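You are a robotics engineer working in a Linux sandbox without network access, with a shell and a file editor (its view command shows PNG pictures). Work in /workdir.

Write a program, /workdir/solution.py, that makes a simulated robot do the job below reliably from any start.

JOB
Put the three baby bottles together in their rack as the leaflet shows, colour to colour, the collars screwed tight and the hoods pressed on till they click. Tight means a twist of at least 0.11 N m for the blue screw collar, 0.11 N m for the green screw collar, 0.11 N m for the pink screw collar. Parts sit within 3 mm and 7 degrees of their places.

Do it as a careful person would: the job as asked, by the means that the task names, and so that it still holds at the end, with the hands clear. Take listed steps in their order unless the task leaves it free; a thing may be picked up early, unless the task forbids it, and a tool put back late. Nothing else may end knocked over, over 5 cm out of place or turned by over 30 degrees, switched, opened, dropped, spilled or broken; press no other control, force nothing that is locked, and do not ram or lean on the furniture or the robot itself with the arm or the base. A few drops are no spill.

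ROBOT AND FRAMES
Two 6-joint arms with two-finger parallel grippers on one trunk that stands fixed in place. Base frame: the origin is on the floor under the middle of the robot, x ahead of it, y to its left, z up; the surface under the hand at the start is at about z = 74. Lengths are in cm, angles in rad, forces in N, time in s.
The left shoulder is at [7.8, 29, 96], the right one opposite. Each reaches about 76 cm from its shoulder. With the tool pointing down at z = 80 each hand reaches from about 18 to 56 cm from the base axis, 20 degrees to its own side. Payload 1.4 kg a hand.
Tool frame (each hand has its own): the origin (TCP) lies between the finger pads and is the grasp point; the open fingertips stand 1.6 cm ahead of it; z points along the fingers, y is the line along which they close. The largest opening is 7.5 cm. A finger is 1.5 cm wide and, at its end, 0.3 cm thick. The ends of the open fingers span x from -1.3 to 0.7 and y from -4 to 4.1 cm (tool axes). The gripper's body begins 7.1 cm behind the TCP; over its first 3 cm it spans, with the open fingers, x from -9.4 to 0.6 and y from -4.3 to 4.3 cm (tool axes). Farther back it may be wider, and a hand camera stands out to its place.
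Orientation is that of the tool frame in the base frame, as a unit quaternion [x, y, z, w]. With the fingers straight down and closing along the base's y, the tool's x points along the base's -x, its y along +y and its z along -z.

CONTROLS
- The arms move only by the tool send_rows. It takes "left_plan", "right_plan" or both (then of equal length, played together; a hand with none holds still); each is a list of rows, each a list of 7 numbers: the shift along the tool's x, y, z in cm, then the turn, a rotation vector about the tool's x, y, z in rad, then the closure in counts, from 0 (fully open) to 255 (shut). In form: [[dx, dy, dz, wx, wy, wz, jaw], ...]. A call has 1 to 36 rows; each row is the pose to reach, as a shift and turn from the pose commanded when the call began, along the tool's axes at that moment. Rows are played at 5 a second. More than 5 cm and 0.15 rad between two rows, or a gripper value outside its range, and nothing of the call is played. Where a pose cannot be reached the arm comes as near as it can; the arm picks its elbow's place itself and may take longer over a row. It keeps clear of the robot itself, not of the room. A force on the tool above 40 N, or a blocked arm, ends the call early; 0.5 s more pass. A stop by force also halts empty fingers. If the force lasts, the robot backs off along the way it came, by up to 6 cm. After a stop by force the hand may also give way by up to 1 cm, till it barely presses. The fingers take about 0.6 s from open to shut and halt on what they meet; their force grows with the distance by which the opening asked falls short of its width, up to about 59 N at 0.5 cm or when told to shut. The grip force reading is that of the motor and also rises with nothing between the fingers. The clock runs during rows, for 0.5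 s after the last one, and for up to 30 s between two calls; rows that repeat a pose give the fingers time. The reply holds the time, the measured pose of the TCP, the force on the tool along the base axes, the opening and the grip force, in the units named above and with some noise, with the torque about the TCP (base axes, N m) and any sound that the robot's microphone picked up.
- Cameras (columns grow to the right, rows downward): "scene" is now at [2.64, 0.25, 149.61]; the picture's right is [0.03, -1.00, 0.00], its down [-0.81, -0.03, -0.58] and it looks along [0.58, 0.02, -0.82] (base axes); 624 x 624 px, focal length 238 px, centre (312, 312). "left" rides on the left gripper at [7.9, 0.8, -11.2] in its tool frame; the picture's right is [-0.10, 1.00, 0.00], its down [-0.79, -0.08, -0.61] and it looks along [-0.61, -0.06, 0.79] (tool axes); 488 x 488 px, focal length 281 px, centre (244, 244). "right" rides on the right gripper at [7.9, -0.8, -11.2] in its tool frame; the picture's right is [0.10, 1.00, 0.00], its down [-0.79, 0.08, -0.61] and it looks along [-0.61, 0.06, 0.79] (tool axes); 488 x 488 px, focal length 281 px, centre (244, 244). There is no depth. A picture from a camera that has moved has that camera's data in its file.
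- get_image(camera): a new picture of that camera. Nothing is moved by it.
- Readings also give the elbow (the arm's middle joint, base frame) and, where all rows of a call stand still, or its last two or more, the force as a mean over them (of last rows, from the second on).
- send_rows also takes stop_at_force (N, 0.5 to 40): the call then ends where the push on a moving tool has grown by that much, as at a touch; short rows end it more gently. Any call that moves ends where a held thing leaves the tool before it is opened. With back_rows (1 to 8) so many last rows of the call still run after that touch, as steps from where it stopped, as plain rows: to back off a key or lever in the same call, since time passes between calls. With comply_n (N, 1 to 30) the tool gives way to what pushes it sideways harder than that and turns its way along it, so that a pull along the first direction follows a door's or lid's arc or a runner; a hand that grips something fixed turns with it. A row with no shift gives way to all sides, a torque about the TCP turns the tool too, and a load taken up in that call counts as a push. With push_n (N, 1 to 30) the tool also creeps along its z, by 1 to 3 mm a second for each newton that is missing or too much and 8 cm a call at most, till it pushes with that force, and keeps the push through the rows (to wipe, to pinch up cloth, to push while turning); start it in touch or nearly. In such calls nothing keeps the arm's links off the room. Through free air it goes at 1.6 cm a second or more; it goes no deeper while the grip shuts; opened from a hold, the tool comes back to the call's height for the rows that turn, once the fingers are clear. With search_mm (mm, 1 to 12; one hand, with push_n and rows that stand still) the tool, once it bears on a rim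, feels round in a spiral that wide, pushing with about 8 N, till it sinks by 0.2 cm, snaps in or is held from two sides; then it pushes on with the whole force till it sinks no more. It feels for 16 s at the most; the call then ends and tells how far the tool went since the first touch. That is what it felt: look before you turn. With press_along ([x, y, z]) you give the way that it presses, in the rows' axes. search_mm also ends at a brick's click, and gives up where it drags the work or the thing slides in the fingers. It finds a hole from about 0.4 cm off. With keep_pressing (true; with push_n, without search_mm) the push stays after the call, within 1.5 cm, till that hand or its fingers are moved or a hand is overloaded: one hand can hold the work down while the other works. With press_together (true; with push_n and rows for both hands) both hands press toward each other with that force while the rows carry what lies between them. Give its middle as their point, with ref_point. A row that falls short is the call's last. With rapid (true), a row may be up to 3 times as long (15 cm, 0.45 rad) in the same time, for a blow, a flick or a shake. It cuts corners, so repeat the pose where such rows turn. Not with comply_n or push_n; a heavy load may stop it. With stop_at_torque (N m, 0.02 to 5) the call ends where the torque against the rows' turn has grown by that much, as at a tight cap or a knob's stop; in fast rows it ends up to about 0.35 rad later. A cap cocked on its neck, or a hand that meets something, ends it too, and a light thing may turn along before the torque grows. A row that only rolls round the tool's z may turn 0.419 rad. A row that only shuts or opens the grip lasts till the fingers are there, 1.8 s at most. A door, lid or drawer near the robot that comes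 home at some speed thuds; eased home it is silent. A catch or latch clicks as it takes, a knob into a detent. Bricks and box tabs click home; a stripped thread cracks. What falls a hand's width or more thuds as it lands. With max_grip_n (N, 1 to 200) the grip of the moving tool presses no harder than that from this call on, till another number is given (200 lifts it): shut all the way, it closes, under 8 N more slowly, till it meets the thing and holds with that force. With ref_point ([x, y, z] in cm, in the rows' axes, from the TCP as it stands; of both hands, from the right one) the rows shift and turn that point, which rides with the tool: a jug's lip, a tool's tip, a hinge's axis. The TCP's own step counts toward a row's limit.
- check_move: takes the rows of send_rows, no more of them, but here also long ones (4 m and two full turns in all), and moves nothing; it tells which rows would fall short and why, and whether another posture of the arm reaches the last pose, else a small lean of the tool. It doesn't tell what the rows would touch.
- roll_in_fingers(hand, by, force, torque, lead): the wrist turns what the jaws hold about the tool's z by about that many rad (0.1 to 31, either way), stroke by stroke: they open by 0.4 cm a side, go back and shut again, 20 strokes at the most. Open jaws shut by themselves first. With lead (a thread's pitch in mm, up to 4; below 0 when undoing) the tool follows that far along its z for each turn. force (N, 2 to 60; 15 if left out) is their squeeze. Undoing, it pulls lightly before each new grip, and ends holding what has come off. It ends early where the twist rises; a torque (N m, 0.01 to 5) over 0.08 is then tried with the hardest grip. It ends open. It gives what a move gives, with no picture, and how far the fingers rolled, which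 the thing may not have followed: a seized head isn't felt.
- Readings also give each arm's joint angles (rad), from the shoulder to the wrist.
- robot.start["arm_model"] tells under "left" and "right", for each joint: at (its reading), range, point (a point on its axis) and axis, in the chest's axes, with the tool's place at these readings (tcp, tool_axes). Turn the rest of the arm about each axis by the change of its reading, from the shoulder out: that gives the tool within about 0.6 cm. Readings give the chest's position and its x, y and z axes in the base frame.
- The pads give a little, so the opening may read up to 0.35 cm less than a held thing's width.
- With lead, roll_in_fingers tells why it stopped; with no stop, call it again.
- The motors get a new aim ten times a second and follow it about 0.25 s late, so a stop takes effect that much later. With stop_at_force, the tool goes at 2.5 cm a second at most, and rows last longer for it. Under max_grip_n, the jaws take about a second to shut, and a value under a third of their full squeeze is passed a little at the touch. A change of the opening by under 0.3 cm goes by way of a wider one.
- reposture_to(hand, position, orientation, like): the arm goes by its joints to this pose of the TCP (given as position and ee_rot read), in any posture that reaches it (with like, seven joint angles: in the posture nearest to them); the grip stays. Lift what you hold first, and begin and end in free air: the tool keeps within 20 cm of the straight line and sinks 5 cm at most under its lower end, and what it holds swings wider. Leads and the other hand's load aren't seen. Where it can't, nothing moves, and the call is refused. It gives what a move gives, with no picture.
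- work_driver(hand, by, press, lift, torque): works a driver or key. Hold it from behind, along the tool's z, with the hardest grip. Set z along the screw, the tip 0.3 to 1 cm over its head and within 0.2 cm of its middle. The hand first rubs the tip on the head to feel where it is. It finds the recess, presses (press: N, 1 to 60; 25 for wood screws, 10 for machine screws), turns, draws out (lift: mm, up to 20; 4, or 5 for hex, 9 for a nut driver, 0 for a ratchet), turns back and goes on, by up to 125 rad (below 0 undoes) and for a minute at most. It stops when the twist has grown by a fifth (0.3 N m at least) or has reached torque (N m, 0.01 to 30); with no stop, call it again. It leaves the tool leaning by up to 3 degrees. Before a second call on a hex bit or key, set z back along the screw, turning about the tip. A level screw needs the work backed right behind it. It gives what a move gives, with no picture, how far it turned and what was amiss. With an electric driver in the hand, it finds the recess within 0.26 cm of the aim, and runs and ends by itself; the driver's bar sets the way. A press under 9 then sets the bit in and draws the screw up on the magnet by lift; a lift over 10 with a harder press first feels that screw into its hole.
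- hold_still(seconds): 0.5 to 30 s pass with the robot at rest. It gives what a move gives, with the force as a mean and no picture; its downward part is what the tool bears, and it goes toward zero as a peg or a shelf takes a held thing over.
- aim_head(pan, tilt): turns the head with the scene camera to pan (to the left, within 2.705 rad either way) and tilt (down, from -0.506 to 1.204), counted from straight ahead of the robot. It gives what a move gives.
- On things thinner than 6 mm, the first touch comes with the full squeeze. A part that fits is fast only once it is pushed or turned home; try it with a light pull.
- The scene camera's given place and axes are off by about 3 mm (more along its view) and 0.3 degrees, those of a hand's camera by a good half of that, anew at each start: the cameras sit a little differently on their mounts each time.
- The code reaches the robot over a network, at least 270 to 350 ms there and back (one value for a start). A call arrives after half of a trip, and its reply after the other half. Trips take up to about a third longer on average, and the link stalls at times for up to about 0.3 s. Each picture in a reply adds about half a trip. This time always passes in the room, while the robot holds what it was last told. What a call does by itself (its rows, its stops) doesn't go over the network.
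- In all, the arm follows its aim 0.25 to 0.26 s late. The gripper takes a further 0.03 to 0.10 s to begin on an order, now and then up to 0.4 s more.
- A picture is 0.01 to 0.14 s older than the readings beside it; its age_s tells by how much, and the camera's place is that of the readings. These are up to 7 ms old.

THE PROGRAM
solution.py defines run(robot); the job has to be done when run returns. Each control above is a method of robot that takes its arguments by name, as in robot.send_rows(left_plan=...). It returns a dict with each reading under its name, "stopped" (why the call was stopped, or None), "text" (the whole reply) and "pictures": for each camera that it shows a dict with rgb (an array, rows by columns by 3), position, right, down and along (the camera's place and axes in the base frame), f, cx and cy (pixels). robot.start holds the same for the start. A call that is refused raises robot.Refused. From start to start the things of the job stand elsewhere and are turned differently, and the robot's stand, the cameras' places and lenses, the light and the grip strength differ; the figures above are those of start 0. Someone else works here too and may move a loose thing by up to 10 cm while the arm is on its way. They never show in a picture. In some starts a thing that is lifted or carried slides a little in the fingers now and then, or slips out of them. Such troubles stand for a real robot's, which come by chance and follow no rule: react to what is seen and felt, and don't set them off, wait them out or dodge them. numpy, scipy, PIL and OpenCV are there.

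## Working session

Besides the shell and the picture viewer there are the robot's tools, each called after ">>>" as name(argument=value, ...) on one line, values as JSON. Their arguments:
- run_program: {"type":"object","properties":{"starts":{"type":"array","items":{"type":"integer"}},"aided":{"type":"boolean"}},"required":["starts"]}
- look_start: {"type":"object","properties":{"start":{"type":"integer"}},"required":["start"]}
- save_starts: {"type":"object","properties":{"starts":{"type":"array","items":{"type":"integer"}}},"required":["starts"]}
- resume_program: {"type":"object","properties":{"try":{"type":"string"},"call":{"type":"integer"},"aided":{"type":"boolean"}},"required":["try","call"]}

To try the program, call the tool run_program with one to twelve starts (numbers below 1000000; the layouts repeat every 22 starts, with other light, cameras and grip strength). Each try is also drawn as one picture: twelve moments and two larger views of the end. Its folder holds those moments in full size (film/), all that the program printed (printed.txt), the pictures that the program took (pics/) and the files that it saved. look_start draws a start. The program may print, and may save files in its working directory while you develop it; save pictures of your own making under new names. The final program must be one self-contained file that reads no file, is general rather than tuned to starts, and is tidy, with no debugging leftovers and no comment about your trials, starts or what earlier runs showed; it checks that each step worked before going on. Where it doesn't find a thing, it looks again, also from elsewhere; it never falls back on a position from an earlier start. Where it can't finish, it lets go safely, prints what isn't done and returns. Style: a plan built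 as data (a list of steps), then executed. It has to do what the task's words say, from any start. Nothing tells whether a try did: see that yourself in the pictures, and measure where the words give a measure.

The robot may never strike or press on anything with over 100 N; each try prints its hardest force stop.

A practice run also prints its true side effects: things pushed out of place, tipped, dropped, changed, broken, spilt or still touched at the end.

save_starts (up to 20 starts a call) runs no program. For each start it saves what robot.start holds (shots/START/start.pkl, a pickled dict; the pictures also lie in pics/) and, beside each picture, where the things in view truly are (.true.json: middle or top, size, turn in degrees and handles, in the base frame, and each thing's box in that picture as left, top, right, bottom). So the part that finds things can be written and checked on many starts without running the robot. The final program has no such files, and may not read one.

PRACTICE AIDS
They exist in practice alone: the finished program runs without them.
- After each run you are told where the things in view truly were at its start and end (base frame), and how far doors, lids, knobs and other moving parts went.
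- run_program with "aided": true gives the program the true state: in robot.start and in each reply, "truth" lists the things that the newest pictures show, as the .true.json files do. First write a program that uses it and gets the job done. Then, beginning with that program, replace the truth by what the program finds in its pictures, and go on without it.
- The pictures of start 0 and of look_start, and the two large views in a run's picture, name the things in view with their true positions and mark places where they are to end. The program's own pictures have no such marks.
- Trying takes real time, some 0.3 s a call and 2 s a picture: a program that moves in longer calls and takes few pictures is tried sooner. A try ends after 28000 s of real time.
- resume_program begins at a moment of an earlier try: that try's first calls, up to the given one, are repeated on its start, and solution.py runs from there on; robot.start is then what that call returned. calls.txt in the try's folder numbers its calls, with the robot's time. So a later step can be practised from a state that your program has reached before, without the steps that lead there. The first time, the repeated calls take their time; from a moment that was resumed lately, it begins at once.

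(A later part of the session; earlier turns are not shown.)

```bash
cd /workdir; cat src/70_planner.py
```

```text
# ---------------------------------------------------------------------------
# Choosing how to take a part to its seat: at once, or by way of free spots where it is gripped anew.
# ---------------------------------------------------------------------------

# Where a part may be pinched: a height on its axis, how far ahead of the TCP that point lies, the width there and a cost.
PINCHES = {
    "bottle": [(6.4, 0.3, 5.1, 0), (9.3, 0.7, 4.2, 0.6), (2.5, 0.3, 5.08, 1.5)],
    "tube": [(7.8, 0.5, 4.02, 0), (7.8, 1.0, 4.02, 0.6), (4.2, 0.9, 0.82, 1.5), (4.2, 1.3, 0.82, 2.5), (2.4, 1.2, 0.82, 3)],
    "insert": [(1.75, 1.05, 2.22, 0), (1.9, 1.3, 2.22, 1.5), (1.1, 1.05, 2.22, 0.3), (-0.05, 1.05, 1.8, 1.5)],
    "teat": [(1.7, 0.8, 3.14, 0), (2.2, 1.2, 3.14, 1.5), (4.1, 1.2, 1.15, 3)],
    "collar": [(1.45, 0.7, 5.06, 0), (0.8, 0.7, 5.06, 0.5), (2.0, 1.3, 5.06, 2), (2.6, 1.6, 4.28, 4), (2.6, 2.3, 4.28, 6)],
    "hood": [(2.4, 0.4, 4.93, 0), (3.3, 1.3, 4.85, 2), (3.3, 1.9, 4.8, 4), (3.1, 2.4, 4.7, 6)],
}
LEANS = rad(np.sort(np.r_[np.arange(-174, 181, 6), 57, 63]))
SPINS = rad(np.arange(0, 360, 7.5))
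PAD = np.array([p for p in grid(np.linspace(-5.5, 0.7, 63), [0], np.linspace(-3.5, 1.6, 35)) if p[0] > 0.92 * p[2] - 2.28])

# Where the hand halts and looks on the way to a seat (back from it, above it), and from how high a part may be let fall into it.
STATIONS = {
    "bottle": [(0, 5.0), (0, 2.9)],
    "tube": [(6, 10.5), (0, 9.6), (0, 3.6)],
    "insert": [(0, 3.6), (0, 1.7)],
    "teat": [(0, 4.4), (0, 2.5)],
    "collar": [(0, 7.5), (0, 2.2)],
    "hood": [(0, 6.4), (0, 1.6)],
}
FALLS = {"bottle": 0, "tube": 2.2, "insert": 0.3, "teat": 0.3, "collar": 0, "hood": 0}
RELAY_COST, TOUCHING, SPARE, LIFT = 3.0, 0.12, 1.2, 4.0

Leg = namedtuple("Leg", "arm grip width doubt target rest fall final")


def crowding(gaps):
    return np.where(gaps < TOUCHING, np.inf, 3 * np.maximum(1.2 - gaps, 0) ** 2)


def opening(width):
    return np.minimum(OPEN, width + SPARE)


def pinch_pose(height, ahead, lean):
    return shift(0, 0, height) @ rot(1, np.pi - lean) @ shift(0, 0, -ahead)


def approach(tools, points):
    """The shifts by which each tool pose is drawn back, between its own z and straight up, till it is clear of the points."""
    x, z = tools[..., :3, 0], tools[..., :3, 2]
    way = unit(x * x[..., 2:] + z * (z[..., 2:] - 1))
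    return way * (3.5 + (way @ points.T).max(-1) - (way * pos(tools)).sum(-1))[..., None]


def over_seat(tools, back, height):
    return shift(height * UP - back * unit(tools[..., :3, 2] * [1, 1, 0])) @ tools


def effort(arm, tools):
    """Postures for a stack of rows of tool poses, and what each column of them costs, obstacles aside."""
    q, margin = arm.solve(tools)
    margin, tilt = margin.min(0), np.arccos(-tools[0, :, 2, 2].clip(-1, 1))
    cost = 60 * np.maximum(0.25 - margin, 0) ** 2 + 0.5 * tilt ** 2 + 0.1 * (q[0, :, 4:] ** 2).sum(1) + 4 * tools[0, :, 2, 1] ** 2
    return q, np.where(margin > 0.04, cost, np.inf)


def hindrance(world, arm, q, width, ignore):
    """What the obstacles add to the cost of each column of postures."""
    gaps = world.clearances(arm, q.reshape(-1, 6), width, ignore=ignore).reshape(q.shape[:2] + (-1,)).min(0)
    return crowding(gaps[:, 1:]).sum(1) + np.where(gaps[:, 0] < TOUCHING, np.inf, 0)


class Holds:
    """The ways to pinch a part, each the tool's pose on it but for a spin about its axis; a held part's own comes last."""

    def __init__(self, thing):
        shape, count = thing.shape, len(LEANS)
        height, ahead, self.widths, self.costs = np.repeat(PINCHES[thing.kind], count, 0).T
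        self.poses = pinch_pose(height, ahead, np.resize(LEANS, len(height)))
        misfit = abs(2 * shape.breadth(apply(self.poses, PAD)).max(1) - self.widths)
        body = (shape.distance(apply(self.poses, HAND_SPHERES[:, :3])) - HAND_SPHERES[:, 3]).min(1)
        self.costs = np.where((misfit < 0.16) & (body > 0.6), self.costs, np.inf)
        if thing.holder:
            thing.local = thing.local @ rot(2, -np.arctan2(thing.local[1, 0], thing.local[1, 1]))
            self.own = len(self.poses) + abs(LEANS).argmin()
            self.poses = np.vstack([self.poses, shift(shape.middle) @ rot(1, LEANS) @ shift(-shape.middle) @ inv(thing.local)])
            self.widths = np.r_[self.widths, np.full(count, thing.holder.width + 0.1)]
            self.costs = np.r_[self.costs, np.where(LEANS == 0, thing.holder.doubt, np.inf)]
        # A squat part may be set down somewhat tilted; the tool then stands as for a neighbouring lean.
        index = np.arange(len(self.poses))[:, None]
        steps = np.arange(-3, 4) if shape.height < 6 else np.arange(-1, 2)
        self.tilted = index - index % count + (index + steps) % count
        self.tilt_costs = 0.2 * steps ** 2


class Site:
    """A pose that a part has or might be given, and what each hold costs there: first a bound, then in full."""

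    def __init__(self, planner, pose, toll=np.inf, falls=None):
        self.planner, self.pose, self.toll, self.falls = planner, pose, toll, falls
        self.points = apply(pose, planner.thing.shape.rims[::3])
        holds, world = planner.holds, planner.world
        tools = pose @ rot(2, SPINS) @ holds.poses[:, None]
        self.bounds = np.full((2,) + tools.shape[:2], np.inf)
        useful = np.isfinite(holds.costs[holds.tilted]).any(1) if falls is None else np.isfinite(holds.costs + falls)
        hold, spin = np.nonzero(useful[:, None] & (tools[..., 2, 2] < 0.25) & (abs(tools[..., 2, 1]) < 0.8))
        for k, arm in enumerate(world.arms):
            poses = self.stages(tools[hold, spin], hold)[[0, -1]]
            spread = np.outer(opening(holds.widths[hold]) / 2, np.sign(arm.extremes[:, 1]) * (arm.extremes[:, 2] > 0))
            tips = apply(poses[0], arm.extremes[:, :3] + spread[..., None] * [0, 1, 0])
            gap = (tips[..., 2] - arm.extremes[:, 3] - floor_under(tips, world.furniture)).min(1)
            able = (gap > TOUCHING) & (backward(arm.base, poses[0])[1] > -0.2)
            if able.any():
                self.bounds[k, hold[able], spin[able]] = effort(arm, poses[:, able])[1] + crowding(gap[able] + 0.3)
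        if falls is not None:
            self.bounds += (holds.costs + falls)[:, None]
        self.costs, self.spins = self.bounds.min(2), {}
        self.price_putting()

    def stages(self, tools, hold):
        """The tool's poses on the way in and out, the lowest first."""
        if self.falls is None:
            back = approach(tools, self.points)
            return shift(np.array([0 * back, 0.2 * back, 0.5 * back, LIFT * UP + 0 * back, back])) @ tools
        heights = [(0, self.falls[hold, None]), (0, 1.5 + self.falls[hold, None])] + STATIONS[self.planner.thing.kind][::-1]
        return np.array([over_seat(tools, back, height) for back, height in heights])

    def price_putting(self):
        holds = self.planner.holds
        self.put_costs = self.toll + (self.costs if self.falls is not None else (self.costs[:, holds.tilted] + holds.tilt_costs).min(2))

    def examine(self, k, hold):
        """The full cost of one hold by one arm."""
        if (k, hold) not in self.spins:
            planner, spins = self.planner, np.flatnonzero(np.isfinite(self.bounds[k, hold]))
            arm, ignore = planner.world.arms[k], [planner.thing] + planner.stack * (self.falls is not None)
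            q = arm.solve(self.stages(self.pose @ rot(2, SPINS[spins]) @ planner.holds.poses[hold], np.full(len(spins), hold)))[0]
            costs = self.bounds[k, hold, spins] + hindrance(planner.world, arm, q, opening(planner.holds.widths[hold]), ignore)
            self.costs[k, hold], self.spins[k, hold] = costs.min(), SPINS[spins[costs.argmin()]]
            self.price_putting()
        return self.costs[k, hold]


class Planner:
    """Finds the cheapest chain of grips that takes a thing to its seat on a stack."""

    def __init__(self, world, thing, seat, stack):
        self.world, self.thing, self.stack, self.holds = world, thing, stack, Holds(thing)
        if not thing.holder:
            thing.local = along(pos(thing.local), thing.local[:3, 2])
        self.sites = [Site(self, seat, 0, self.falls(seat)), Site(self, thing.pose())]
        if thing.holder:
            start, own = self.sites[1], (world.arms.index(thing.holder), self.holds.own)
            start.costs[:] = np.inf
            start.costs[own] = start.spins[own] = 0

    def falls(self, seat):
        """From how high each hold has to let the thing fall, so that the hand stays off the stack."""
        limit, holds = FALLS[self.thing.kind], self.holds
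        heights = np.linspace(limit, 0, 1 + int(limit / 0.1))
        fingers = apply(holds.poses @ shift(0, holds.widths / 2, 0), FINGER_POINTS)
        hand = np.concatenate([fingers, apply(holds.poses, self.world.arms[0].spheres[:, :3])], 1)
        radii = np.r_[np.zeros(len(FINGER_POINTS)), self.world.arms[0].spheres[:, 3] + 0.4]
        falls, clear = np.full(len(hand), np.inf), np.ones(len(hand), bool)
        for height in heights:
            for other in self.stack:
                clear &= (other.distance(apply(shift(0, 0, height) @ seat, hand)) - radii).min(1) > TOUCHING
            falls[clear] = height
        return falls

    def add_relays(self):
        """For each way in which the thing could be laid down, add a few level spots with room round them."""
        world, thing, shape = self.world, self.thing, self.thing.shape
        spots = world.spots(1.5, margin=-4)
        others = cKDTree(np.vstack([apply(other.pose() @ piece.offset, piece.shape.rims)[:, :2] for other in world.things
                                    if other is not thing for piece in other.pieces if isinstance(piece.shape, Lathe)]))
        wishes = np.vstack([pos(world.rack.local) + grid([-12], [0, 13, -13, 30, -30], [0]), pos(world.rack.local) + grid([4], [30, -30], [0]),
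                            thing.middle()])
        stands = thing.pose()[2, 2] > 0.8 and thing.kind != "tube" and not thing.holder
        for tilt, odds in STANCES[thing.kind]:
            if tilt == 180 or (tilt and stands):
                continue
            for heading in rad(np.arange(0, 360 if tilt else 1, 30)):
                attitude = rot(2, heading) @ rot(1, rad(tilt)) @ shift(-shape.middle)
                foot = spots[:, None] + apply(attitude, shape.rims[::1 + len(shape.rims) // 30]) * [1.15, 1.15, 0]
                level = np.flatnonzero(np.ptp(floor_under(foot, world.furniture), axis=1) == 0)
                room = np.minimum(others.query(foot[level, :, :2])[0], world.leaflet.distance(foot[level])).min(1)
                worth = np.where(room > 1.5, np.minimum(room, 7), -np.inf) - 0.3 * norm(spots[level] - wishes[:, None])
                for best in set(worth.argmax(1)) if np.isfinite(worth).any() else ():
                    self.sites.append(Site(self, rested(shape, shift(spots[level[best]]) @ attitude, world.furniture), RELAY_COST + 50 * odds))

    def shortest(self):
        """The chain that is cheapest by what is known so far, as (site, arm, hold, next site) for each leg."""
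        take, put = np.array([site.costs for site in self.sites]) + self.holds.costs, np.array([site.put_costs for site in self.sites])
        onward, rounds = np.r_[0, np.full(len(take) - 1, np.inf)], []
        for _ in range(4 if len(take) > 2 else 1):
            after = put + onward[:, None, None]
            rounds.append((take + after.min(0), after))
            onward = np.r_[0, rounds[-1][0][1:].min((1, 2))]
        site, chain = 1, []
        for total, after in rounds[::-1]:
            if site:
                k, hold = np.unravel_index(total[site].argmin(), total[site].shape)
                chain.append((self.sites[site], k, hold, self.sites[site := after[:, k, hold].argmin()]))
        return onward[1], chain

    def price(self, site, k, hold, goal):
        """The full cost of a leg, and the leg as it would be carried out."""
        holds, final = self.holds, goal.falls is not None
        tilt = len(holds.tilt_costs) // 2 if final else (goal.costs[k, holds.tilted[hold]] + holds.tilt_costs).argmin()
        last = holds.tilted[hold, tilt]
        cost = site.examine(k, hold) + holds.costs[hold] + goal.toll + goal.examine(k, last) + holds.tilt_costs[tilt]
        target = rot(2, goal.spins[k, last]) @ holds.poses[last] @ inv(holds.poses[hold])
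        return cost, Leg(self.world.arms[k], rot(2, site.spins[k, hold]) @ holds.poses[hold], holds.widths[hold], holds.costs[hold],
                         target if final else rested(self.thing.shape, goal.pose @ target, self.world.furniture), goal.pose,
                         goal.falls[hold] if final else 0.05, final)

    def cheapest(self):
        """The cost and the legs of a chain that is as good as the best."""
        best = np.inf, []
        while True:
            bound, chain = self.shortest()
            if bound >= best[0] * 0.93 - 0.2:
                return best
            costs, legs = zip(*[self.price(*link) for link in chain])
            if sum(costs) < best[0]:
                best = sum(costs), legs

    def first_leg(self):
        cost, legs = self.cheapest()
        if cost > 7:
            self.add_relays()
            cost, legs = self.cheapest()
        if not legs:
            raise Trouble(f"no grip takes the {self.thing} to its seat")
        return legs[0]

    def aside(self):
        """A leg that sets the held thing down on a free spot."""
        self.add_relays()
        start, own = self.sites[1], (self.world.arms.index(self.thing.holder), self.holds.own)
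        goals = sorted((site for site in self.sites[2:] if np.isfinite(site.put_costs[own])), key=lambda site: site.put_costs[own])
        cost, leg = min((self.price(start, *own, goal) for goal in goals[:20]), key=lambda priced: priced[0], default=(np.inf, None))
        if np.isinf(cost):
            raise Trouble(f"there is no place to set the {self.thing} down")
        return leg
```

```bash
cd /workdir; cat src/80_job.py src/90_run.py
```

```text
# ---------------------------------------------------------------------------
# The skills: finding, picking, putting, screwing and pressing, each with its check.
# ---------------------------------------------------------------------------

PARTS = Counter([(kind, colour if kind in ("bottle", "collar", "hood") else None)
                 for kind in ("collar", "hood", "insert", "bottle", "teat", "tube") for colour in COLOURS])

# What each part rests on, and how high above the foot of that.
SEATS = {"tube": ("bottle", 2.0), "insert": ("tube", 8.07), "teat": ("tube", 7.97), "collar": ("bottle", 9.3), "hood": ("collar", 1.95)}
THREAD_DEPTH = 0.65

# Rounds of pictures by either hand: a point (from the rack, toward the hand's own side), distance, lean and side.
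ROUNDS = [
    [(-7, 10, 40, 0, 0), (-8, 42, 40, 0, 0), (20, 40, 40, 10, 0), (8, 22, 38, 20, 0), (0, 10, 42, 50, 25)],
    [(-14, 22, 30, -10, 0), (-10, 50, 30, 0, -30), (12, 48, 30, 20, -30), (22, 34, 30, 40, 30), (10, 8, 30, 35, 0)],
]
CLOSE_LOOKS = [(34, 5, 0), (30, 30, 35), (30, 30, -35)]

# The rim that a part has to pass: its height over the seat, the leeway there, and the height below which the part is in.
Rim = namedtuple("Rim", "height leeway passed")
RIMS = {"bottle": Rim(2.0, 0.3, 1.3), "tube": Rim(2.2, 0.5, 2.7), "insert": Rim(0.85, 0.16, 0.45),
        "teat": Rim(1.3, 0.3, 0.55), "collar": Rim(1.0, 0.16, 0.35), "hood": Rim(0.7, 0.2, 0.42)}
DIPS = 10

# Spreads of a pose (cm and rad) after what may have happened to it.
SURVEYED = np.array([0.45, 0.45, 0.12, 0.07, 0.07, 0.07])
NUDGED = np.array([0.25, 0.25, 0.05, 0.04, 0.04, 0.05])
LET_GO = np.array([0.12, 0.12, 0.12, 0.015, 0.015, 0.001])
COCKED = np.array([0.3, 0.3, 0.5, 0.2, 0.2, 0.001])
SEATED = np.array([0.1, 0.1, 0.02, 0.004, 0.004, 0.001])
PINCHED = np.array([0.12, 0.1, 0.12, 0.035, 0.025, 0.035])
CARRIED = np.array([0.02, 0.015, 0.02, 0.005, 0.005, 0.005])
SLID = np.array([0.4, 0.1, 0.4, 0.06, 0.17, 0.06])

GRIP, SCREW_PRESS, TIGHT_TWIST = 45, 16, 0.25
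HOOD_PRESSES = (8, 14, 20, 26)


def change(a, b, height):
    """How far the point at this height on the axis lies apart in two poses, and how far the axes are turned."""
    return norm(pos(a @ shift(0, 0, height)) - pos(b @ shift(0, 0, height))), angle_between(a[:3, 2], b[:3, 2])


class Job:
    def __init__(self, robot):
        self.robot, self.world = robot, World(robot)
        self.stacks = {colour: {} for colour in COLOURS}
        self.last_seen = None

    # Finding.

    def survey(self):
        world = self.world
        for arm in world.arms:
            world.park(arm)
        for pan, tilt in ((0, 1.0), (0.25, 0.85), (-0.25, 0.85)):
            self.robot.aim_head(pan=pan, tilt=tilt)
            view = world.view()
            if world.furnish(view):
                return self.search([view])
        raise Trouble("the rack is not to be seen")

    def missing(self):
        return PARTS - Counter((thing.kind, thing.colour) for thing in self.world.things)

    def search(self, views):
        """Look for the missing parts: first where one was last seen, then all over the table."""
        world, rack = self.world, pos(self.world.rack.local)
        tours = [[(arm, rack + [x, y * arm.side, 0], far, lean, turn * arm.side) for arm in world.arms for x, y, far, lean, turn in looks]
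                 for looks in ROUNDS]
        if self.last_seen is not None:
            spot = self.last_seen * [1, 1, 0] + TABLE * UP
            tours.insert(0, [(min(world.arms, key=lambda arm: norm(spot - arm.base)), spot, *look) for look in CLOSE_LOOKS])
        self.last_seen = None
        for tour in tours:
            for arm, *look in tour:
                world.park(arm.partner)
                fit = world.peer(arm, *look)
                views = views[-15:] + [fit.view] * (fit is not None)
            finder = Finder(views, world.furniture, world.things, world.spots(0.6))
            for (kind, colour), count in self.missing().items():
                for thing in finder.find(kind, colour, count, 0.36 if tour is tours[-1] else 0.42):
                    world.add(thing, world.leeway(thing, SURVEYED))
            if not self.missing():
                return

    def forget(self, thing, trouble):
        self.last_seen = thing.middle()
        if thing.holder:
            thing.holder.held = None
        self.world.things.remove(thing)
        raise Trouble(f"the {thing} {trouble}")

    def seek(self, thing, view, radius, least):
        """Move a thing to a clearly better match within radius, if there is one. Returns the score where it then lies."""
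        steps = np.arange(-radius, radius + 0.1, 0.5)
        finder = Finder([view], self.world.furniture, [other for other in self.world.things if other is not thing and not other.holder],
                        thing.middle() + grid(steps, steps, [0]))
        for match in finder.find(thing.kind, thing.colour, 1, max(least, finder.score(thing, [view]) + 0.02)):
            apart, turned = change(thing.local, match.local, thing.shape.height / 2)
            if apart > 0.4 or turned > rad(10):
                thing.local = match.local
                self.world.estimate.reset(thing, thing.scatter(self.world.leeway(thing, NUDGED)))
            finder.known.remove(match)
        return finder.score(thing, [view])

    def confirm(self, arm, thing):
        """Look at a loose part from close by: do it and its neighbours lie as expected?"""
        world = self.world
        before = {other: other.local for other in world.things if other.kind in SHAPES and not other.seated}
        fit = world.look(arm, thing, world.leeway(thing, NUDGED))
        if self.seek(thing, fit.view, 2, 0.36) < 0.33 and self.seek(thing, fit.view, 13, 0.45) < 0.33:
            self.forget(thing, "is not where it was")
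        for other in before:
            if other is not thing and fit.count[other] > 20 and fit.support[other] < 0.35:
                self.seek(other, fit.view, 13, 0.5)
        apart, turned = change(before[thing], thing.local, thing.shape.height / 2)
        return apart < 1 and turned < rad(10) and all(norm(pos(pose) - pos(other.local)) < 2 for other, pose in before.items())

    # Taking a part to its seat.

    def seat_of(self, kind, colour):
        if kind == "bottle":
            return shift(pos(self.world.rack.local @ shift(0, (1 - COLOURS.index(colour)) * RING_PITCH, PLATE.height)))
        under, height = SEATS[kind]
        stack = self.stacks[colour]
        top = [part for part in stack.values() if part.kind != kind][-1]
        return shift(*(stack[under].middle() + top.middle())[:2] / 2, stack[under].local[2, 3] + height)

    def sits(self, thing, colour, above=0.4):
        """Whether a part stands on its seat, or at most so far above it."""
        miss = thing.point(thing.shape.ball[0]) - pos(self.seat_of(thing.kind, colour)) - thing.shape.ball[0] * UP
        return norm(miss[:2]) < 0.7 and -0.8 < miss[2] < above and angle_between(thing.pose()[:3, 2], UP) < rad(8 + 2 * above)

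    def planner(self, thing, colour):
        return Planner(self.world, thing, self.seat_of(thing.kind, colour), list(self.stacks[colour].values()))

    def part_for(self, kind, colour):
        """The part that goes to this seat; like parts are shared out so that their ways are easy."""
        def candidates():
            return [thing for thing in self.world.things if thing.kind == kind and thing.colour in (None, colour) and not thing.seated]

        if not candidates() or self.last_seen is not None:
            self.search([])
        things = candidates()
        if not things:
            raise Trouble(f"no {kind} was found for the {colour} bottle")
        if len(things) == 1:
            return things[0]
        seats = [colour] + [other for other in COLOURS if other != colour and kind not in self.stacks[other] and SEATS[kind][0] in self.stacks[other]]
        costs = [[min(self.planner(thing, seat).cheapest()[0], 15) for thing in things] for seat in seats[:len(things)]]
        return things[linear_sum_assignment(np.multiply(costs, [[1.1]] + [[1]] * (len(costs) - 1)))[1][0]]

    def seat(self, kind, colour):
        thing = self.part_for(kind, colour)
        for _ in range(14):
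            leg = self.planner(thing, colour).first_leg()
            if not thing.holder:
                self.pick(thing, leg)
            elif not leg.final:
                self.set_down(thing, leg)
            elif self.set_in(thing, leg, colour):
                self.stacks[colour][kind] = thing
                return
        raise Trouble(f"the {thing} does not get to its seat")

    def spread_for(self, arm, tools, width, ignore):
        """An opening that leaves the fingers room both to the part and to its neighbours."""
        q = arm.solve(np.array(tools)[:, None])[0]
        return min(np.minimum(OPEN, opening(width) + np.array([0, 0.35, 0.7])),
                   key=lambda spread: hindrance(self.world, arm, q, spread, ignore)[0] + 2 * crowding((spread - width) / 2))

    def pick(self, thing, leg):
        world, arm = self.world, leg.arm

        def goal(back=np.inf):
            tool = thing.pose() @ leg.grip
            way = approach(tool, apply(thing.pose(), thing.shape.rims))
            return shift(way * min(1, back / norm(way))) @ tool

        world.park(arm.partner)
        world.travel(arm, goal(), self.spread_for(arm, [goal(0), goal(1.5), goal(3)], leg.width, [thing]))
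        if not self.confirm(arm, thing):
            return
        arm.follow(arm.straight(goal(1.2)))
        before = thing.local
        if world.look(arm, thing, world.leeway(thing, 0.2 * NUDGED)).support[thing] < 0.3 or change(before, thing.local, leg.grip[2, 3])[0] > 0.8:
            return arm.withdraw(pos(goal()) - pos(arm.tool()))
        arm.follow(arm.straight(goal(0), 0.5), free=False)
        arm.settle(goal(0), 0.15, 0.12, 2, free=False)
        arm.close(GRIP)
        if not max(0.3, leg.width - 0.8) < arm.width < leg.width + 0.5:
            arm.open(opening(max(leg.width, arm.width)))
            arm.withdraw(pos(goal()) - pos(arm.tool()))
            raise Trouble(f"the fingers missed the {thing}")
        world.attach(arm, thing, PINCHED)
        arm.doubt = leg.doubt
        arm.withdraw(LIFT * UP)
        self.check_hold(arm)

    def check_hold(self, arm, before=None):
        """See that the part is still between the fingers, and how it sits there; whether that is as before."""
        thing = arm.held
        before = thing.local if before is None else before
        for _ in range(2):
            support = self.world.look(arm, thing, CARRIED, (SLID, 2.5 * SLID)).support[thing]
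            if arm.width < max(0.3, 0.45 * arm.gripped):
                self.forget(thing, "slipped out of the fingers")
            if support > 0.4:
                apart, turned = change(before, thing.local, thing.shape.height / 2)
                return apart < 0.5 and turned < rad(7)
        raise Trouble(f"the {thing} cannot be made out in the fingers")

    def release(self, arm, pose, spread):
        """Let go of a part that will come to rest at pose, and lift the hand clear of it."""
        thing = arm.held
        arm.open(self.spread_for(arm, [arm.tool()], arm.width + 0.1, [other for other in self.world.things if other.seated and
                                                                      norm((other.middle() - thing.middle())[:2]) < 2]))
        self.world.detach(arm, pose, spread)
        arm.withdraw((apply(pose, thing.shape.rims)[:, 2].max() + 3.2 - arm.tool()[2, 3]) * UP)

    def set_down(self, thing, leg):
        world, arm = self.world, leg.arm
        world.travel(arm, shift(LIFT * UP) @ leg.target @ inv(thing.local))
        if self.check_hold(arm):
            arm.follow(arm.straight(shift(leg.fall * UP) @ leg.target @ inv(thing.local), 0.7), free=False)
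            self.release(arm, leg.rest, world.leeway(Thing(thing.kind, leg.rest), NUDGED))

    def set_in(self, thing, leg, colour):
        """Lower a part into its seat and let go; whether it then sits there."""
        world, arm, planned = self.world, leg.arm, thing.local
        first, *others = STATIONS[thing.kind]

        def goal(back, height):
            return over_seat(self.seat_of(thing.kind, colour) @ leg.target @ inv(thing.local), back, height)

        world.travel(arm, goal(*first))
        arm.work = thing
        for station in others:
            if not self.check_hold(arm, planned):
                return False
            arm.follow(arm.straight(goal(*station), 1.5))
        if not self.enter(thing, leg, colour, goal):
            arm.withdraw(first[1] * UP)
            if self.check_hold(arm, planned):
                raise Trouble(f"the {thing} does not go into its seat")
            return False
        seat = self.seat_of(thing.kind, colour)
        self.release(arm, seat, LET_GO)
        support = world.look(arm, thing, 0 * LET_GO, (COCKED, 2 * COCKED)).support[thing]
        if support < 0.3 and not thing.clicked:
            self.forget(thing, "did not stay in its seat")
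        if thing.clicked or self.sits(thing, colour):
            self.fasten(thing, seat[2, 3])
        return thing.seated

    def enter(self, thing, leg, colour, goal):
        """Dip a part lightly where the opening is likeliest, and anew after each miss; whether it went in."""
        arm, rim, hover, planned = leg.arm, RIMS[thing.kind], STATIONS[thing.kind][-1][1], thing.local
        sight = unit(arm.tool()[:2, :3] @ [-0.61, 0, 0.79])
        spots = grid(*[np.linspace(-1, 1, 35)] * 2)
        odds = (1 + (spots @ sight / 0.4) ** 2 + (spots @ (sight[::-1] * [1, -1]) / 0.2) ** 2) ** -3
        takes = np.exp(-(norm(spots - spots[:, None]) / rim.leeway) ** 2)

        def offset():
            return thing.point(0) - pos(self.seat_of(thing.kind, colour))

        self.check_hold(arm)
        for _ in range(DIPS):
            aim, (way, turn) = np.r_[spots[(takes @ odds).argmax()], 0], arm.arc(pos(thing.local))
            for _ in range(2):
                before = offset()
                arm.settle(shift(aim + way * (hover - rim.height)) @ goal(0, rim.height), 0.45 * rim.leeway, 0.35, 5, pos(thing.local), way)
                if norm(offset() - before) < 0.6:
                    break
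                self.check_hold(arm)
            tried, lowest = offset() - way * (offset()[2] - rim.height), max(leg.fall, rim.height - 0.8) - 0.2
            arm.dip(pos(thing.local), offset()[2] - np.linspace(rim.height + 0.15, lowest, 3 if rim.height - lowest > 0.7 else 2))
            if not self.check_hold(arm, planned):
                return False
            if thing.clicked or self.sits(thing, colour, max(rim.passed, leg.fall + 0.25)):
                if offset()[2] > leg.fall + 0.4:
                    arm.follow(arm.straight(shift(tried * [1, 1, 0]) @ goal(0, leg.fall + 0.1), 0.5), free=False)
                return True
            odds *= 1 - 0.8 * takes[norm(spots - tried[:2]).argmin()]
            arm.follow(arm.q + np.outer([0.6, 1], turn) * (hover - offset()[2]), rest=0)
        return False

    def fasten(self, thing, height):
        thing.local, thing.seated = shift(*thing.point(thing.shape.ball[0])[:2], height), True
        self.world.estimate.reset(thing, thing.scatter(SEATED))

    # Working on a seated part.

    def stance_at(self, colour, kind, grips, width, spans):
        """The easiest of these grips on a seated part, with an arm and a run of spins that turns clockwise."""
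        world, stack, choices = self.world, self.stacks[colour], []
        for arm in world.arms:
            for grip in grips:
                q, costs = effort(arm, shift(pos(stack[kind].local) + np.outer([0, 5], UP))[:, None] @ rot(2, SPINS) @ grip)
                costs += hindrance(world, arm, q, width, list(stack.values()))
                for span in spans:
                    runs = np.arange(len(SPINS))[:, None] - np.arange(span)
                    worth = costs[runs].max(1) + costs[runs].mean(1) + 100 / span
                    choices.append((worth.min(), arm, grip, runs[worth.argmin()] * SPINS[1]))
        cost, arm, grip, spins = min(choices, key=lambda choice: choice[0])
        if np.isinf(cost):
            raise Trouble(f"no hand gets at the {colour} {kind}")
        world.park(arm.partner)
        return arm, grip, spins

    def screw(self, kind, colour):
        """Turn the collar stroke by stroke, pressing so that the bottle stays put, till it is down and twice resists."""
        world, collar, spread = self.world, self.stacks[colour][kind], 6.8
        arm, grip, spins = self.stance_at(colour, kind, pinch_pose(1.45, 0.7, rad(np.arange(0, 49, 8))), spread, (10, 13, 16, 19, 22))

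        def goal(spin, height=0):
            return shift(pos(collar.local) + height * UP) @ rot(2, spin) @ grip

        world.travel(arm, goal(spins[0], 5), spread)
        world.look(arm)
        arm.follow(arm.straight(goal(spins[0])))
        firm, home = 0, self.seat_of(kind, colour)[2, 3] - THREAD_DEPTH
        for _ in range(int(2 * np.pi * 4.5 / (spins[0] - spins[-1]))):
            world.look(arm, collar, [0.03, 0.03, 0.15, 0.005, 0.005, 0])
            if firm >= 2 and collar.local[2, 3] < home + 0.25:
                self.fasten(collar, home)
                return arm.withdraw(7 * UP)
            arm.settle(goal(spins[0]), 0.15, 0.25, 2)
            arm.close(GRIP)
            if abs(arm.width - 2 * collar.shape.radius) > 0.6:
                raise Trouble(f"the fingers missed the {collar}")
            path = arm.solve(goal(spins))[0]
            load = arm.load(path, -SCREW_PRESS * UP)
            arm.send(arm.q + np.outer([0.25, 0.5, 0.75, 1], load[0]))
            arm.follow(path, load, free=False)
            firm = firm + 1 if arm.torque[2] > TIGHT_TWIST else 0
            arm.send(arm.q + np.outer([0.6, 0.3, 0], load[-1]))
            arm.open(spread)
            arm.follow(arm.solve(goal(spins[::-1]))[0])
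        raise Trouble(f"the {collar} does not come tight")

    def press(self, kind, colour):
        """Push on the top of the hood with shut fingertips, harder and harder, till it clicks."""
        world, hood = self.world, self.stacks[colour][kind]
        if hood.clicked:
            return
        grips = pinch_pose(hood.shape.height, 1.6, rad(np.arange(0, 49, 8))) @ shift(-0.5, 0, 0)
        arm, grip, (spin,) = self.stance_at(colour, kind, grips, 0, (1,))

        def goal(height):
            return shift(pos(hood.local) + height * UP) @ rot(2, spin) @ grip

        world.travel(arm, goal(4), 0)
        arm.work = hood
        world.look(arm)
        arm.follow(arm.straight(goal(1.3)))
        arm.settle(goal(1.3), 0.15, 0.3, 2)
        arm.follow(arm.straight(goal(0), 0.4), free=False)
        q, last = arm.solve(goal(-0.2))[0], 0
        for force in HOOD_PRESSES:
            if not hood.clicked:
                arm.follow([q] * 4, np.outer(np.linspace(last, force, 5)[1:], arm.load(q, -UP)), free=False)
                last = force
        arm.withdraw(4 * UP)
        if not hood.clicked:
            raise Trouble(f"the {hood} does not click home")

    def free_hands(self):
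        """After trouble: set down what is still held, open the fingers and lift the hands off the work."""
        for arm in self.world.arms:
            if arm.held:
                arm.close(GRIP)
                for _ in range(3):
                    if arm.held:
                        self.check_hold(arm)
                        self.set_down(arm.held, Planner(self.world, arm.held, arm.held.pose(), []).aside())
            elif arm.tool()[2, 3] < TABLE + 20:
                if arm.jaw == 255:
                    arm.open(opening(arm.width))
                arm.withdraw(5 * UP)

    def finish(self):
        for arm in self.world.arms:
            self.world.park(arm)
# ---------------------------------------------------------------------------
# The plan, in the leaflet's order, and its execution.
# ---------------------------------------------------------------------------

Step = namedtuple("Step", "skill kind colour")
LAYERS = [("seat", "bottle"), ("seat", "tube"), ("seat", "insert"), ("seat", "teat"),
          ("seat", "collar"), ("screw", "collar"), ("seat", "hood"), ("press", "hood")]
PLAN = [Step(skill, kind, colour) for skill, kind in LAYERS for colour in COLOURS]
ATTEMPTS = 6


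def attempt(job, skill, *arguments):
    """Carry out one skill; returns what went wrong, or None."""
    try:
        getattr(job, skill)(*arguments)
    except (Trouble, job.robot.Refused) as trouble:
        return trouble


def execute(job, plan):
    """Work through the plan; a step that fails twice is put off till the end of its layer. Returns the steps not done."""
    waiting, failures, undone = list(plan), Counter(), []
    while waiting:
        step = waiting.pop(0)
        if any(other.colour == step.colour for other in undone):
            undone.append(step)
        elif trouble := attempt(job, *step):
            print(f"{step.skill} {step.kind} ({step.colour}): {trouble}")
            failures[step] += 1
            if attempt(job, "free_hands"):
                attempt(job, "free_hands")
            if failures[step] == ATTEMPTS:
                undone.append(step)
            else:
                waiting.insert(0 if failures[step] % 2 else sum(other[:2] == step[:2] for other in waiting), step)
    return undone


def run(robot):
    job = Job(robot)
    trouble = attempt(job, "survey")
    if trouble:
        print(f"survey: {trouble}")
    undone = execute(job, PLAN) if job.world.furniture else PLAN
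    attempt(job, "finish")
    for step in undone:
        print(f"not done: {step.skill} {step.kind} ({step.colour})")
```

```bash
cd /workdir; cat devhook.py dev.py tmp/seg.sh tmp/e_watch.py tmp/ed.py; cat tmp/pl.py tmp/plall.sh; df -h /workdir | tail -1; du -sh runs
```

```text
# ---- development hook ----
import pickle, os, time as _time, traceback, zlib
np.set_printoptions(precision=2, suppress=True, linewidth=200)
import sys as _sys, types as _types
_S = _types.ModuleType('S'); _sys.modules['S'] = _S
for _n, _v in list(globals().items()):
    if isinstance(_v, type) and _v.__module__ == __name__:
        _v.__module__ = 'S'; setattr(_S, _n, _v)
LOG = open('log.txt', 'a', buffering=1)
def log(*a): print(*a, file=LOG)
class Rec:
    def __init__(s, r, n=0): s.r = r; s.start = r.start; s.Refused = r.Refused; s.n = n; s.t = 0; s.truth = None; s.f = open('calls.pkl', 'ab')
    def __getattr__(s, k):
        def call(**a):
            try: r = getattr(s.r, k)(**a)
            except s.Refused as e: log(f'  #{s.n} !! REFUSED', k, e); raise
            s.n += 1; s.t = r.get('time', s.t)
            if r.get('truth') and k == 'get_image': s.truth = r['truth']
            extra = [l for l in r['text'].split('\n') if not l.startswith(('left_', 'right_', 'time', 'chest', 'head', 'left joints', 'right joints', 'taken'))]
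            if extra or r.get('stopped'): log(f'  #{s.n} t={s.t} !!', r.get('stopped') or '', *extra)
            s.last = r
            return r
        return call
def _shared(): return dict(SHAPES, RING=RING, POST=POST, PLATE=PLATE, BOARD=BOARD, LEAFLET=LEAFLET)
def snapshot(obj, name):
    ids = {id(v): k for k, v in _shared().items()}
    class P(pickle.Pickler):
        def persistent_id(s, o): return 'robot' if isinstance(o, Rec) else ids.get(id(o))
    with open(name, 'wb') as f: P(f).dump(obj)
def restore(name, robot=None):
    class U(pickle.Unpickler):
        def persistent_load(s, k): return robot if k == 'robot' else _shared()[k]
    return U(open(name, 'rb')).load()
def overlay(fit, rgb, sc=2):
    v = fit.view; im = cv2.resize(np.ascontiguousarray(rgb[..., ::-1]), None, fx=sc, fy=sc, interpolation=cv2.INTER_CUBIC)
    for t in fit.things:
        P = fit.edges(t)[0]
        if len(P):
            col = (0, 0, 255) if fit.support.get(t, 0) < .5 else (0, 255, 255)
            for a, b in (v.project(P) + .5) * sc:
                if 0 <= a < im.shape[1] - 1 and 0 <= b < im.shape[0] - 1: im[int(b):int(b) + 2, int(a):int(a) + 2] = col
    return im
_follow = Arm.follow
def follow(s, path, load=0.0, *a, **k):
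    q0, sag = s.q, s.extra_lead.copy(); _follow(s, path, load, *a, **k)
    pickle.dump(dict(n=s.robot.n, arm=s.name, q0=q0, path=np.array(path), cmd=s.command, q=s.q, sag=sag, reading=s.reading, load=load, F=s.force, T=s.torque, held=str(s.held)), s.robot.f); s.robot.f.flush()
    d = difference(s.tool(path[-1]), s.tool())
    log(f'  #{s.robot.n} t={s.robot.t} {s.name[0]} {len(path)}r at', pos(s.tool()), 'miss', d[:3], 'dq', np.round((s.q - path[-1]) * 1e3).astype(int), 'F', s.force, 'T', s.torque, 'w', s.width)
Arm.follow = follow
_view = World.view
PIC = [None]
def view(s, arm=None):
    os.makedirs('snap', exist_ok=True); rob = s.robot
    v = _view(s, arm); p = PIC[0] = rob.last['pictures'][arm.name if arm else 'scene']
    snapshot((s, arm, dict(p, rgb=cv2.imencode('.png', p['rgb'])[1]), rob.truth), f'snap/{rob.n:04d}.pkl')
    return v
World.view = view
_commit = Fit.commit
def tilt_of(T): return np.degrees(angle_between(T[:3, 2], UP))
def commit(s):
    _commit(s); w = s.view; rob = ROBOT[0]
    cv2.imwrite(f'snap/{rob.n:04d}.jpg', overlay(s, PIC[0]['rgb']))
    msg = ''
    if w.arm:
        d = w.arm.error_map(w.q) @ s.total[s.estimate.blocks[w.arm]]; msg = f'{w.arm.name[0]} dp {d[:3]} dw {np.degrees(d[3:]).round(1)}'
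    moved = [f'{t}:{s.total[s.estimate.blocks[t]][:3]}/{np.degrees(norm(s.total[s.estimate.blocks[t]][3:])):.0f}d s{s.support[t]:.2f}n{s.count[t]}' for t in sorted(s.things, key=lambda t: t is not FOCUS[0]) if t is FOCUS[0] or norm(s.total[s.estimate.blocks[t]][:3]) > .3]
    log(f'  #{rob.n} LOOK q={s.quality():.2f} n={sum(s.count.values())}', msg, *moved[:3], truth_note(FOCUS[0]))
Fit.commit = commit
ROBOT = [None]; FOCUS = [None]
def kind_of(n): return 'hood' if 'hood' in n else n.split()[-1]
def truth_note(thing):
    if thing is None: return ''
    c = [t for t in ROBOT[0].truth or [] if kind_of(t['name']) == thing.kind and norm(thing.middle() - t['centre']) < 4]
    return ' '.join(f"ERR {thing.middle() - t['centre']} t{tilt_of(thing.pose()):.0f}/{t['tilt']}" for t in c)
def wrap(cls, name, before=None, after=None):
    f = getattr(cls, name)
    def g(*a, **k):
        if before: before(*a)
        r = f(*a, **k)
        if after: after(r, *a)
        return r
    setattr(cls, name, g)
def say(leg): return f"{leg.arm.name} lean {np.degrees(np.arctan2(-leg.grip[2,0],-leg.grip[2,2])):.0f} w{leg.width:.2f} d{leg.doubt:g} final {leg.final} fall {leg.fall:.2f} rest {pos(leg.rest)} t{tilt_of(leg.rest):.0f}"
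def focus(j, t, leg, *a, what=''): FOCUS[0] = t; log(what, t, t.middle(), f't{tilt_of(t.pose()):.0f}', say(leg))
for _n in ('pick', 'set_down', 'set_in'): wrap(Job, _n, lambda *a, _n=_n: focus(*a, what=_n.upper()))
for _n in ('screw', 'press'): wrap(Job, _n, lambda j, k, c: FOCUS.__setitem__(0, j.stacks[c][k]))
wrap(Planner, 'cheapest', after=lambda r, p: r[0] > 7 and log(f'   plan {p.thing} cost {r[0]:.1f} legs {len(r[1])} sites {len(p.sites)}'))
wrap(Job, 'seek', after=lambda r, j, t, v, rad_, least: log(f'   seek {t} r{rad_} -> {r:.2f}', t.middle(), f't{tilt_of(t.pose()):.0f}'))
wrap(Job, 'sits', after=lambda r, j, t, c, *a: log('   sits', r, t, t.middle() - pos(j.seat_of(t.kind, c)) - t.shape.middle, f't{tilt_of(t.pose()):.1f}', *a))
wrap(Arm, 'dip', before=lambda a, p, d: log('   DIP', np.array(d), 'offset', JOB[0].offset_now(a.held)), after=lambda r, a, p, d: log('   dipped', JOB[0].offset_now(a.held)))
JOB = [None]; COL = [None]
wrap(Job, 'enter', before=lambda j, t, leg, c, g: (JOB.__setitem__(0, j), COL.__setitem__(0, c)), after=lambda r, j, t, *a: log('   ENTER', t, r))
Job.offset_now = lambda j, t: t.point(0) - pos(j.seat_of(t.kind, COL[0]))
_second = World.second_guess
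def second_guess(s, fit, doubted, item, cov, merit):
    m = merit(fit); r = _second(s, fit, doubted, item, cov, merit); log(f'   second guess {item if isinstance(item, Thing) else "arm"} {m:.2f} ->', f'{merit(r):.2f} TAKEN' if r is not fit else 'kept'); return r
World.second_guess = second_guess
wrap(Job, 'stance_at', after=lambda r, *a: log('   stance', r[0].name, f'lean {np.degrees(np.arccos(-r[1][2,2])):.0f}', np.degrees(r[2][[0, -1]])))
wrap(Arm, 'close', after=lambda r, a, f: log(f'  #{a.robot.n} closed', a.width, a.robot.last.get(a.name + '_grasp_force')))
wrap(Job, 'search', after=lambda r, j, v: log('FOUND', *[f'{t}{t.middle()[:2].round().astype(int)}t{tilt_of(t.pose()):.0f}' for t in j.world.things if t.kind in SHAPES and not t.seated], 'MISSING', dict(j.missing())))
_attempt = attempt
def attempt(job, skill, *a):
    n = job.robot.n; log('STEP', skill, *a, f'#{n} t={job.robot.t} cpu={_time.process_time():.0f}')
    snapshot((job, (skill, *a)), f'step{n:04d}.pkl')
    r = _attempt(job, skill, *a)
    if r: log('TROUBLE', skill, *a, r); log(''.join(traceback.format_tb(r.__traceback__)[1:]).count('\n') and ' < '.join(f'{f.name}:{f.lineno}' for f in traceback.extract_tb(r.__traceback__) if f.name != 'g'))
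    return r
_run = run
def run(robot):
    ROBOT[0] = Rec(robot)
    try: _run(ROBOT[0])
    except Exception as e: log('CRASH', traceback.format_exc()); print('CRASH', repr(e))
    log('END', f't={ROBOT[0].t} cpu={_time.process_time():.0f}', 'MB', __import__('resource').getrusage(0).ru_maxrss // 1024)
def resume(robot, run_, n, until=None):
    rob = ROBOT[0] = Rec(robot, n); job, step = restore(f'/workdir/runs/{run_}/step{n:04d}.pkl', rob)
    if until is False: return job
    plan = [s for s in PLAN[PLAN.index(step) // 3 * 3:until] if s.skill != 'seat' and PLAN.index(s) >= PLAN.index(step) or s.skill == 'seat' and s.kind not in job.stacks[s.colour]]
    log('UNDONE', execute(job, plan)); attempt(job, 'finish')
"""offline helpers"""
import sys; sys.path.insert(0,'/workdir')
import S, pickle, glob, os
from S import *
np.set_printoptions(precision=2, suppress=True, linewidth=200)
def _shared(): return dict(SHAPES, RING=RING, POST=POST, PLATE=PLATE, BOARD=BOARD, LEAFLET=LEAFLET)
def restore(name, robot=None):
    class U(pickle.Unpickler):
        def persistent_load(s, k): return robot if k == 'robot' else _shared()[k]
    return U(open(name, 'rb')).load()
def load(name):
    """world, view (as before the fit), truth"""
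    w, arm, p, truth = restore(name)
    p = dict(p, rgb=cv2.imdecode(p['rgb'], 1)); v = View(p, arm.mount if arm else w.head, arm); v.rgb = p['rgb']
    return w, v, truth
def calls(run):
    out = []
    with open(f'/workdir/runs/{run}/calls.pkl', 'rb') as f:
        while True:
            try: out.append(pickle.load(f))
            except EOFError: return out
def side_view(v, pose, r=3.4, z0=-.5, z1=11.5, k=60):
    """picture resampled on the plane through the thing's axis, facing the camera"""
    eye = apply(inv(pose), v.eye[None])[0]; b = np.arctan2(eye[1], eye[0])
    Z, R = np.meshgrid(np.arange(z1, z0, -1 / k), np.arange(-r, r, 1 / k), indexing='ij')
    d = np.hypot(*eye[:2]); c = abs(R) / d
    a = b + np.sign(R) * np.arccos(c)
    P = np.stack([abs(R) * np.cos(a), abs(R) * np.sin(a), Z], -1)
    px = v.project(apply(pose, P.reshape(-1, 3))).reshape(R.shape + (2,)).astype('f4')
    im = cv2.remap(v.rgb[..., ::-1].copy(), px, None, cv2.INTER_CUBIC)
    for z in range(int(np.ceil(z0)), int(z1) + 1):
        y = int((z1 - z) * k); cv2.line(im, (0, y), (12, y), (0, 255, 255)); cv2.putText(im, str(z), (12, y + 4), 0, .4, (0, 255, 255))
    for x in range(-int(r), int(r) + 1):
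        X = int((x + r) * k); cv2.line(im, (X, 0), (X, 12), (0, 255, 255))
    return im
def kind_of(n): return 'hood' if 'hood' in n else n.split()[-1]
def true_pose(t):
    T = rot(2, rad(t['yaw'])) @ rot(0, rad(t['tilt'])) if t['tilt'] else np.eye(4)
    return shift(t['centre']) @ T @ shift(0, 0, -t['size'][2] / 2)
def survey_dir(s): return glob.glob(f'/workdir/runs/02[23]_start{s}')[0]
def truth_of(s):
    out = []
    for t in pickle.load(open(survey_dir(s) + '/truth.pkl', 'rb')):
        k = kind_of(t['name'])
        if k in SHAPES and not any(kind_of(o['name']) == k and norm(np.array(o['centre']) - t['centre']) < 1.5 for o in out): out.append(t)
    return out
#!/bin/bash
# seg.sh run from to : compact log between call numbers
awk -v a=$2 -v b=$3 '{ if (match($0,/#[0-9]+/)) n=substr($0,RSTART+1,RLENGTH-1)+0; if (n>=a && n<=b) print }' runs/$1/log.txt | sed -E 's/ F \[[^]]*\] T \[[^]]*\]//; s/ dw \[[^]]*\]//; s/ t=[0-9.]+//; s/  +/ /g; s/\[ /[/g; s/ \]/]/g' | cut -c1-${4:-200}
def run(robot):
    job = resume(robot, '030_start28', 100, False); rob = ROBOT[0]
    rob.aim_head(pan=1.1, tilt=1.15)
    _send = Arm.send; last = [None]
    def send(s, *a, **k):
        _send(s, *a, **k); r = rob.get_image(camera='scene')
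        m = ' '.join(f"{t['name'][-5:]}{t['centre']}t{t['tilt']}y{t['yaw']}" for t in r['truth'] if 'tube' in t['name'] or 'board' in t['name'])
        if m != last[0]: log('WATCH', rob.n, rob.t, m)
        last[0] = m
    Arm.send = send
    execute(job, PLAN[1:3])
def edit(p, *pairs):
    s=open(p).read()
    for a,b in pairs:
        assert s.count(a)==1,(p,a,s.count(a))
        s=s.replace(a,b)
    open(p,'w').write(s)
def between(p,a,b,new):
    s=open(p).read(); i=s.index(a); j=s.index(b,i) if b else len(s); open(p,'w').write(s[:i]+new+s[j:])
from replay import *
import time
H={"bottle":0,"tube":2.0,"insert":10.07,"teat":9.97,"collar":8.65,"hood":10.6}
def do(s,verbose=False):
    w,found,T=pickle.load(open(f'data/world{s}.pkl','rb'));t0=time.time()
    for t in found:
        t.shape=t.pieces[0].shape=SHAPES[t.kind]
        tr=[x for x in T if kind_of(x['name'])==t.kind and norm(t.middle()-x['centre'])<1.5]
        if tr and t.kind=='insert' and abs(np.degrees(angle_between(t.local[:3,2],UP))-tr[0]['tilt'])>90:t.local=true_pose(tr[0])
        w.add(t,np.full(6,.1))
    stacks={c:[] for c in COLOURS};out=[]
    seat=lambda k,c:shift(pos(w.rack.local@shift(0,(1-COLOURS.index(c))*RING_PITCH,0.8+H[k])))
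    for k in H:
        for c in COLOURS:
            cand=[t for t in found if t.kind==k and not t.seated and t.colour in(None,c)]
            if not cand:out.append(f'NONE {k}');continue
            if len(cand)>1:
                free=[x for x in COLOURS if not any(t.kind==k for t in stacks[x])]
                M=np.array([[min(Planner(w,t,seat(k,x),stacks[x]).cheapest()[0],15) for t in cand] for x in free])
                i,j=linear_sum_assignment(M);t=cand[j[list(i).index(free.index(c))]] if free.index(c) in i else cand[0]
            else:t=cand[0]
            t1=time.time();P=Planner(w,t,seat(k,c),stacks[c]);cost,legs=P.cheapest();d=cost
            if cost>7:P.add_relays();cost,legs=P.cheapest()
            desc=' '.join(f"{l.arm.name[0]}{np.degrees(np.arctan2(-l.grip[2,0],-l.grip[2,2])):.0f}"+(f'd{l.doubt:g}' if l.doubt else '')+(f'f{l.fall:.1f}' if l.final and l.fall else '') for l in legs)
            if verbose or len(legs)!=1 or cost>8:out.append(f'{t}{t.middle()[:2].round().astype(int)}t{np.degrees(angle_between(t.local[:3,2],UP)):.0f}>{c[0]} {d:.0f}/{cost:.1f} [{desc}] {time.time()-t1:.0f}s')
            t.local=seat(k,c);t.seated=True;stacks[c].append(t)
    print(s,f'{time.time()-t0:.0f}s',*out,sep='\n   ',flush=True)
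for s in sys.argv[1:]:do(int(s),len(sys.argv)==2)
python3 build.py; (python3 tmp/pl.py $(seq 0 2 21) > tmp/a.txt 2>&1 & python3 tmp/pl.py $(seq 1 2 21) > tmp/b.txt 2>&1; wait); cat tmp/a.txt tmp/b.txt | paste -sd' ' | sed 's/ \([0-9]\+\)    \([0-9]\+s\)/\n\1 \2/g; s/    / | /g'
/dev/vda        252G  6.1G   76G   8% /
3.9G	runs
```

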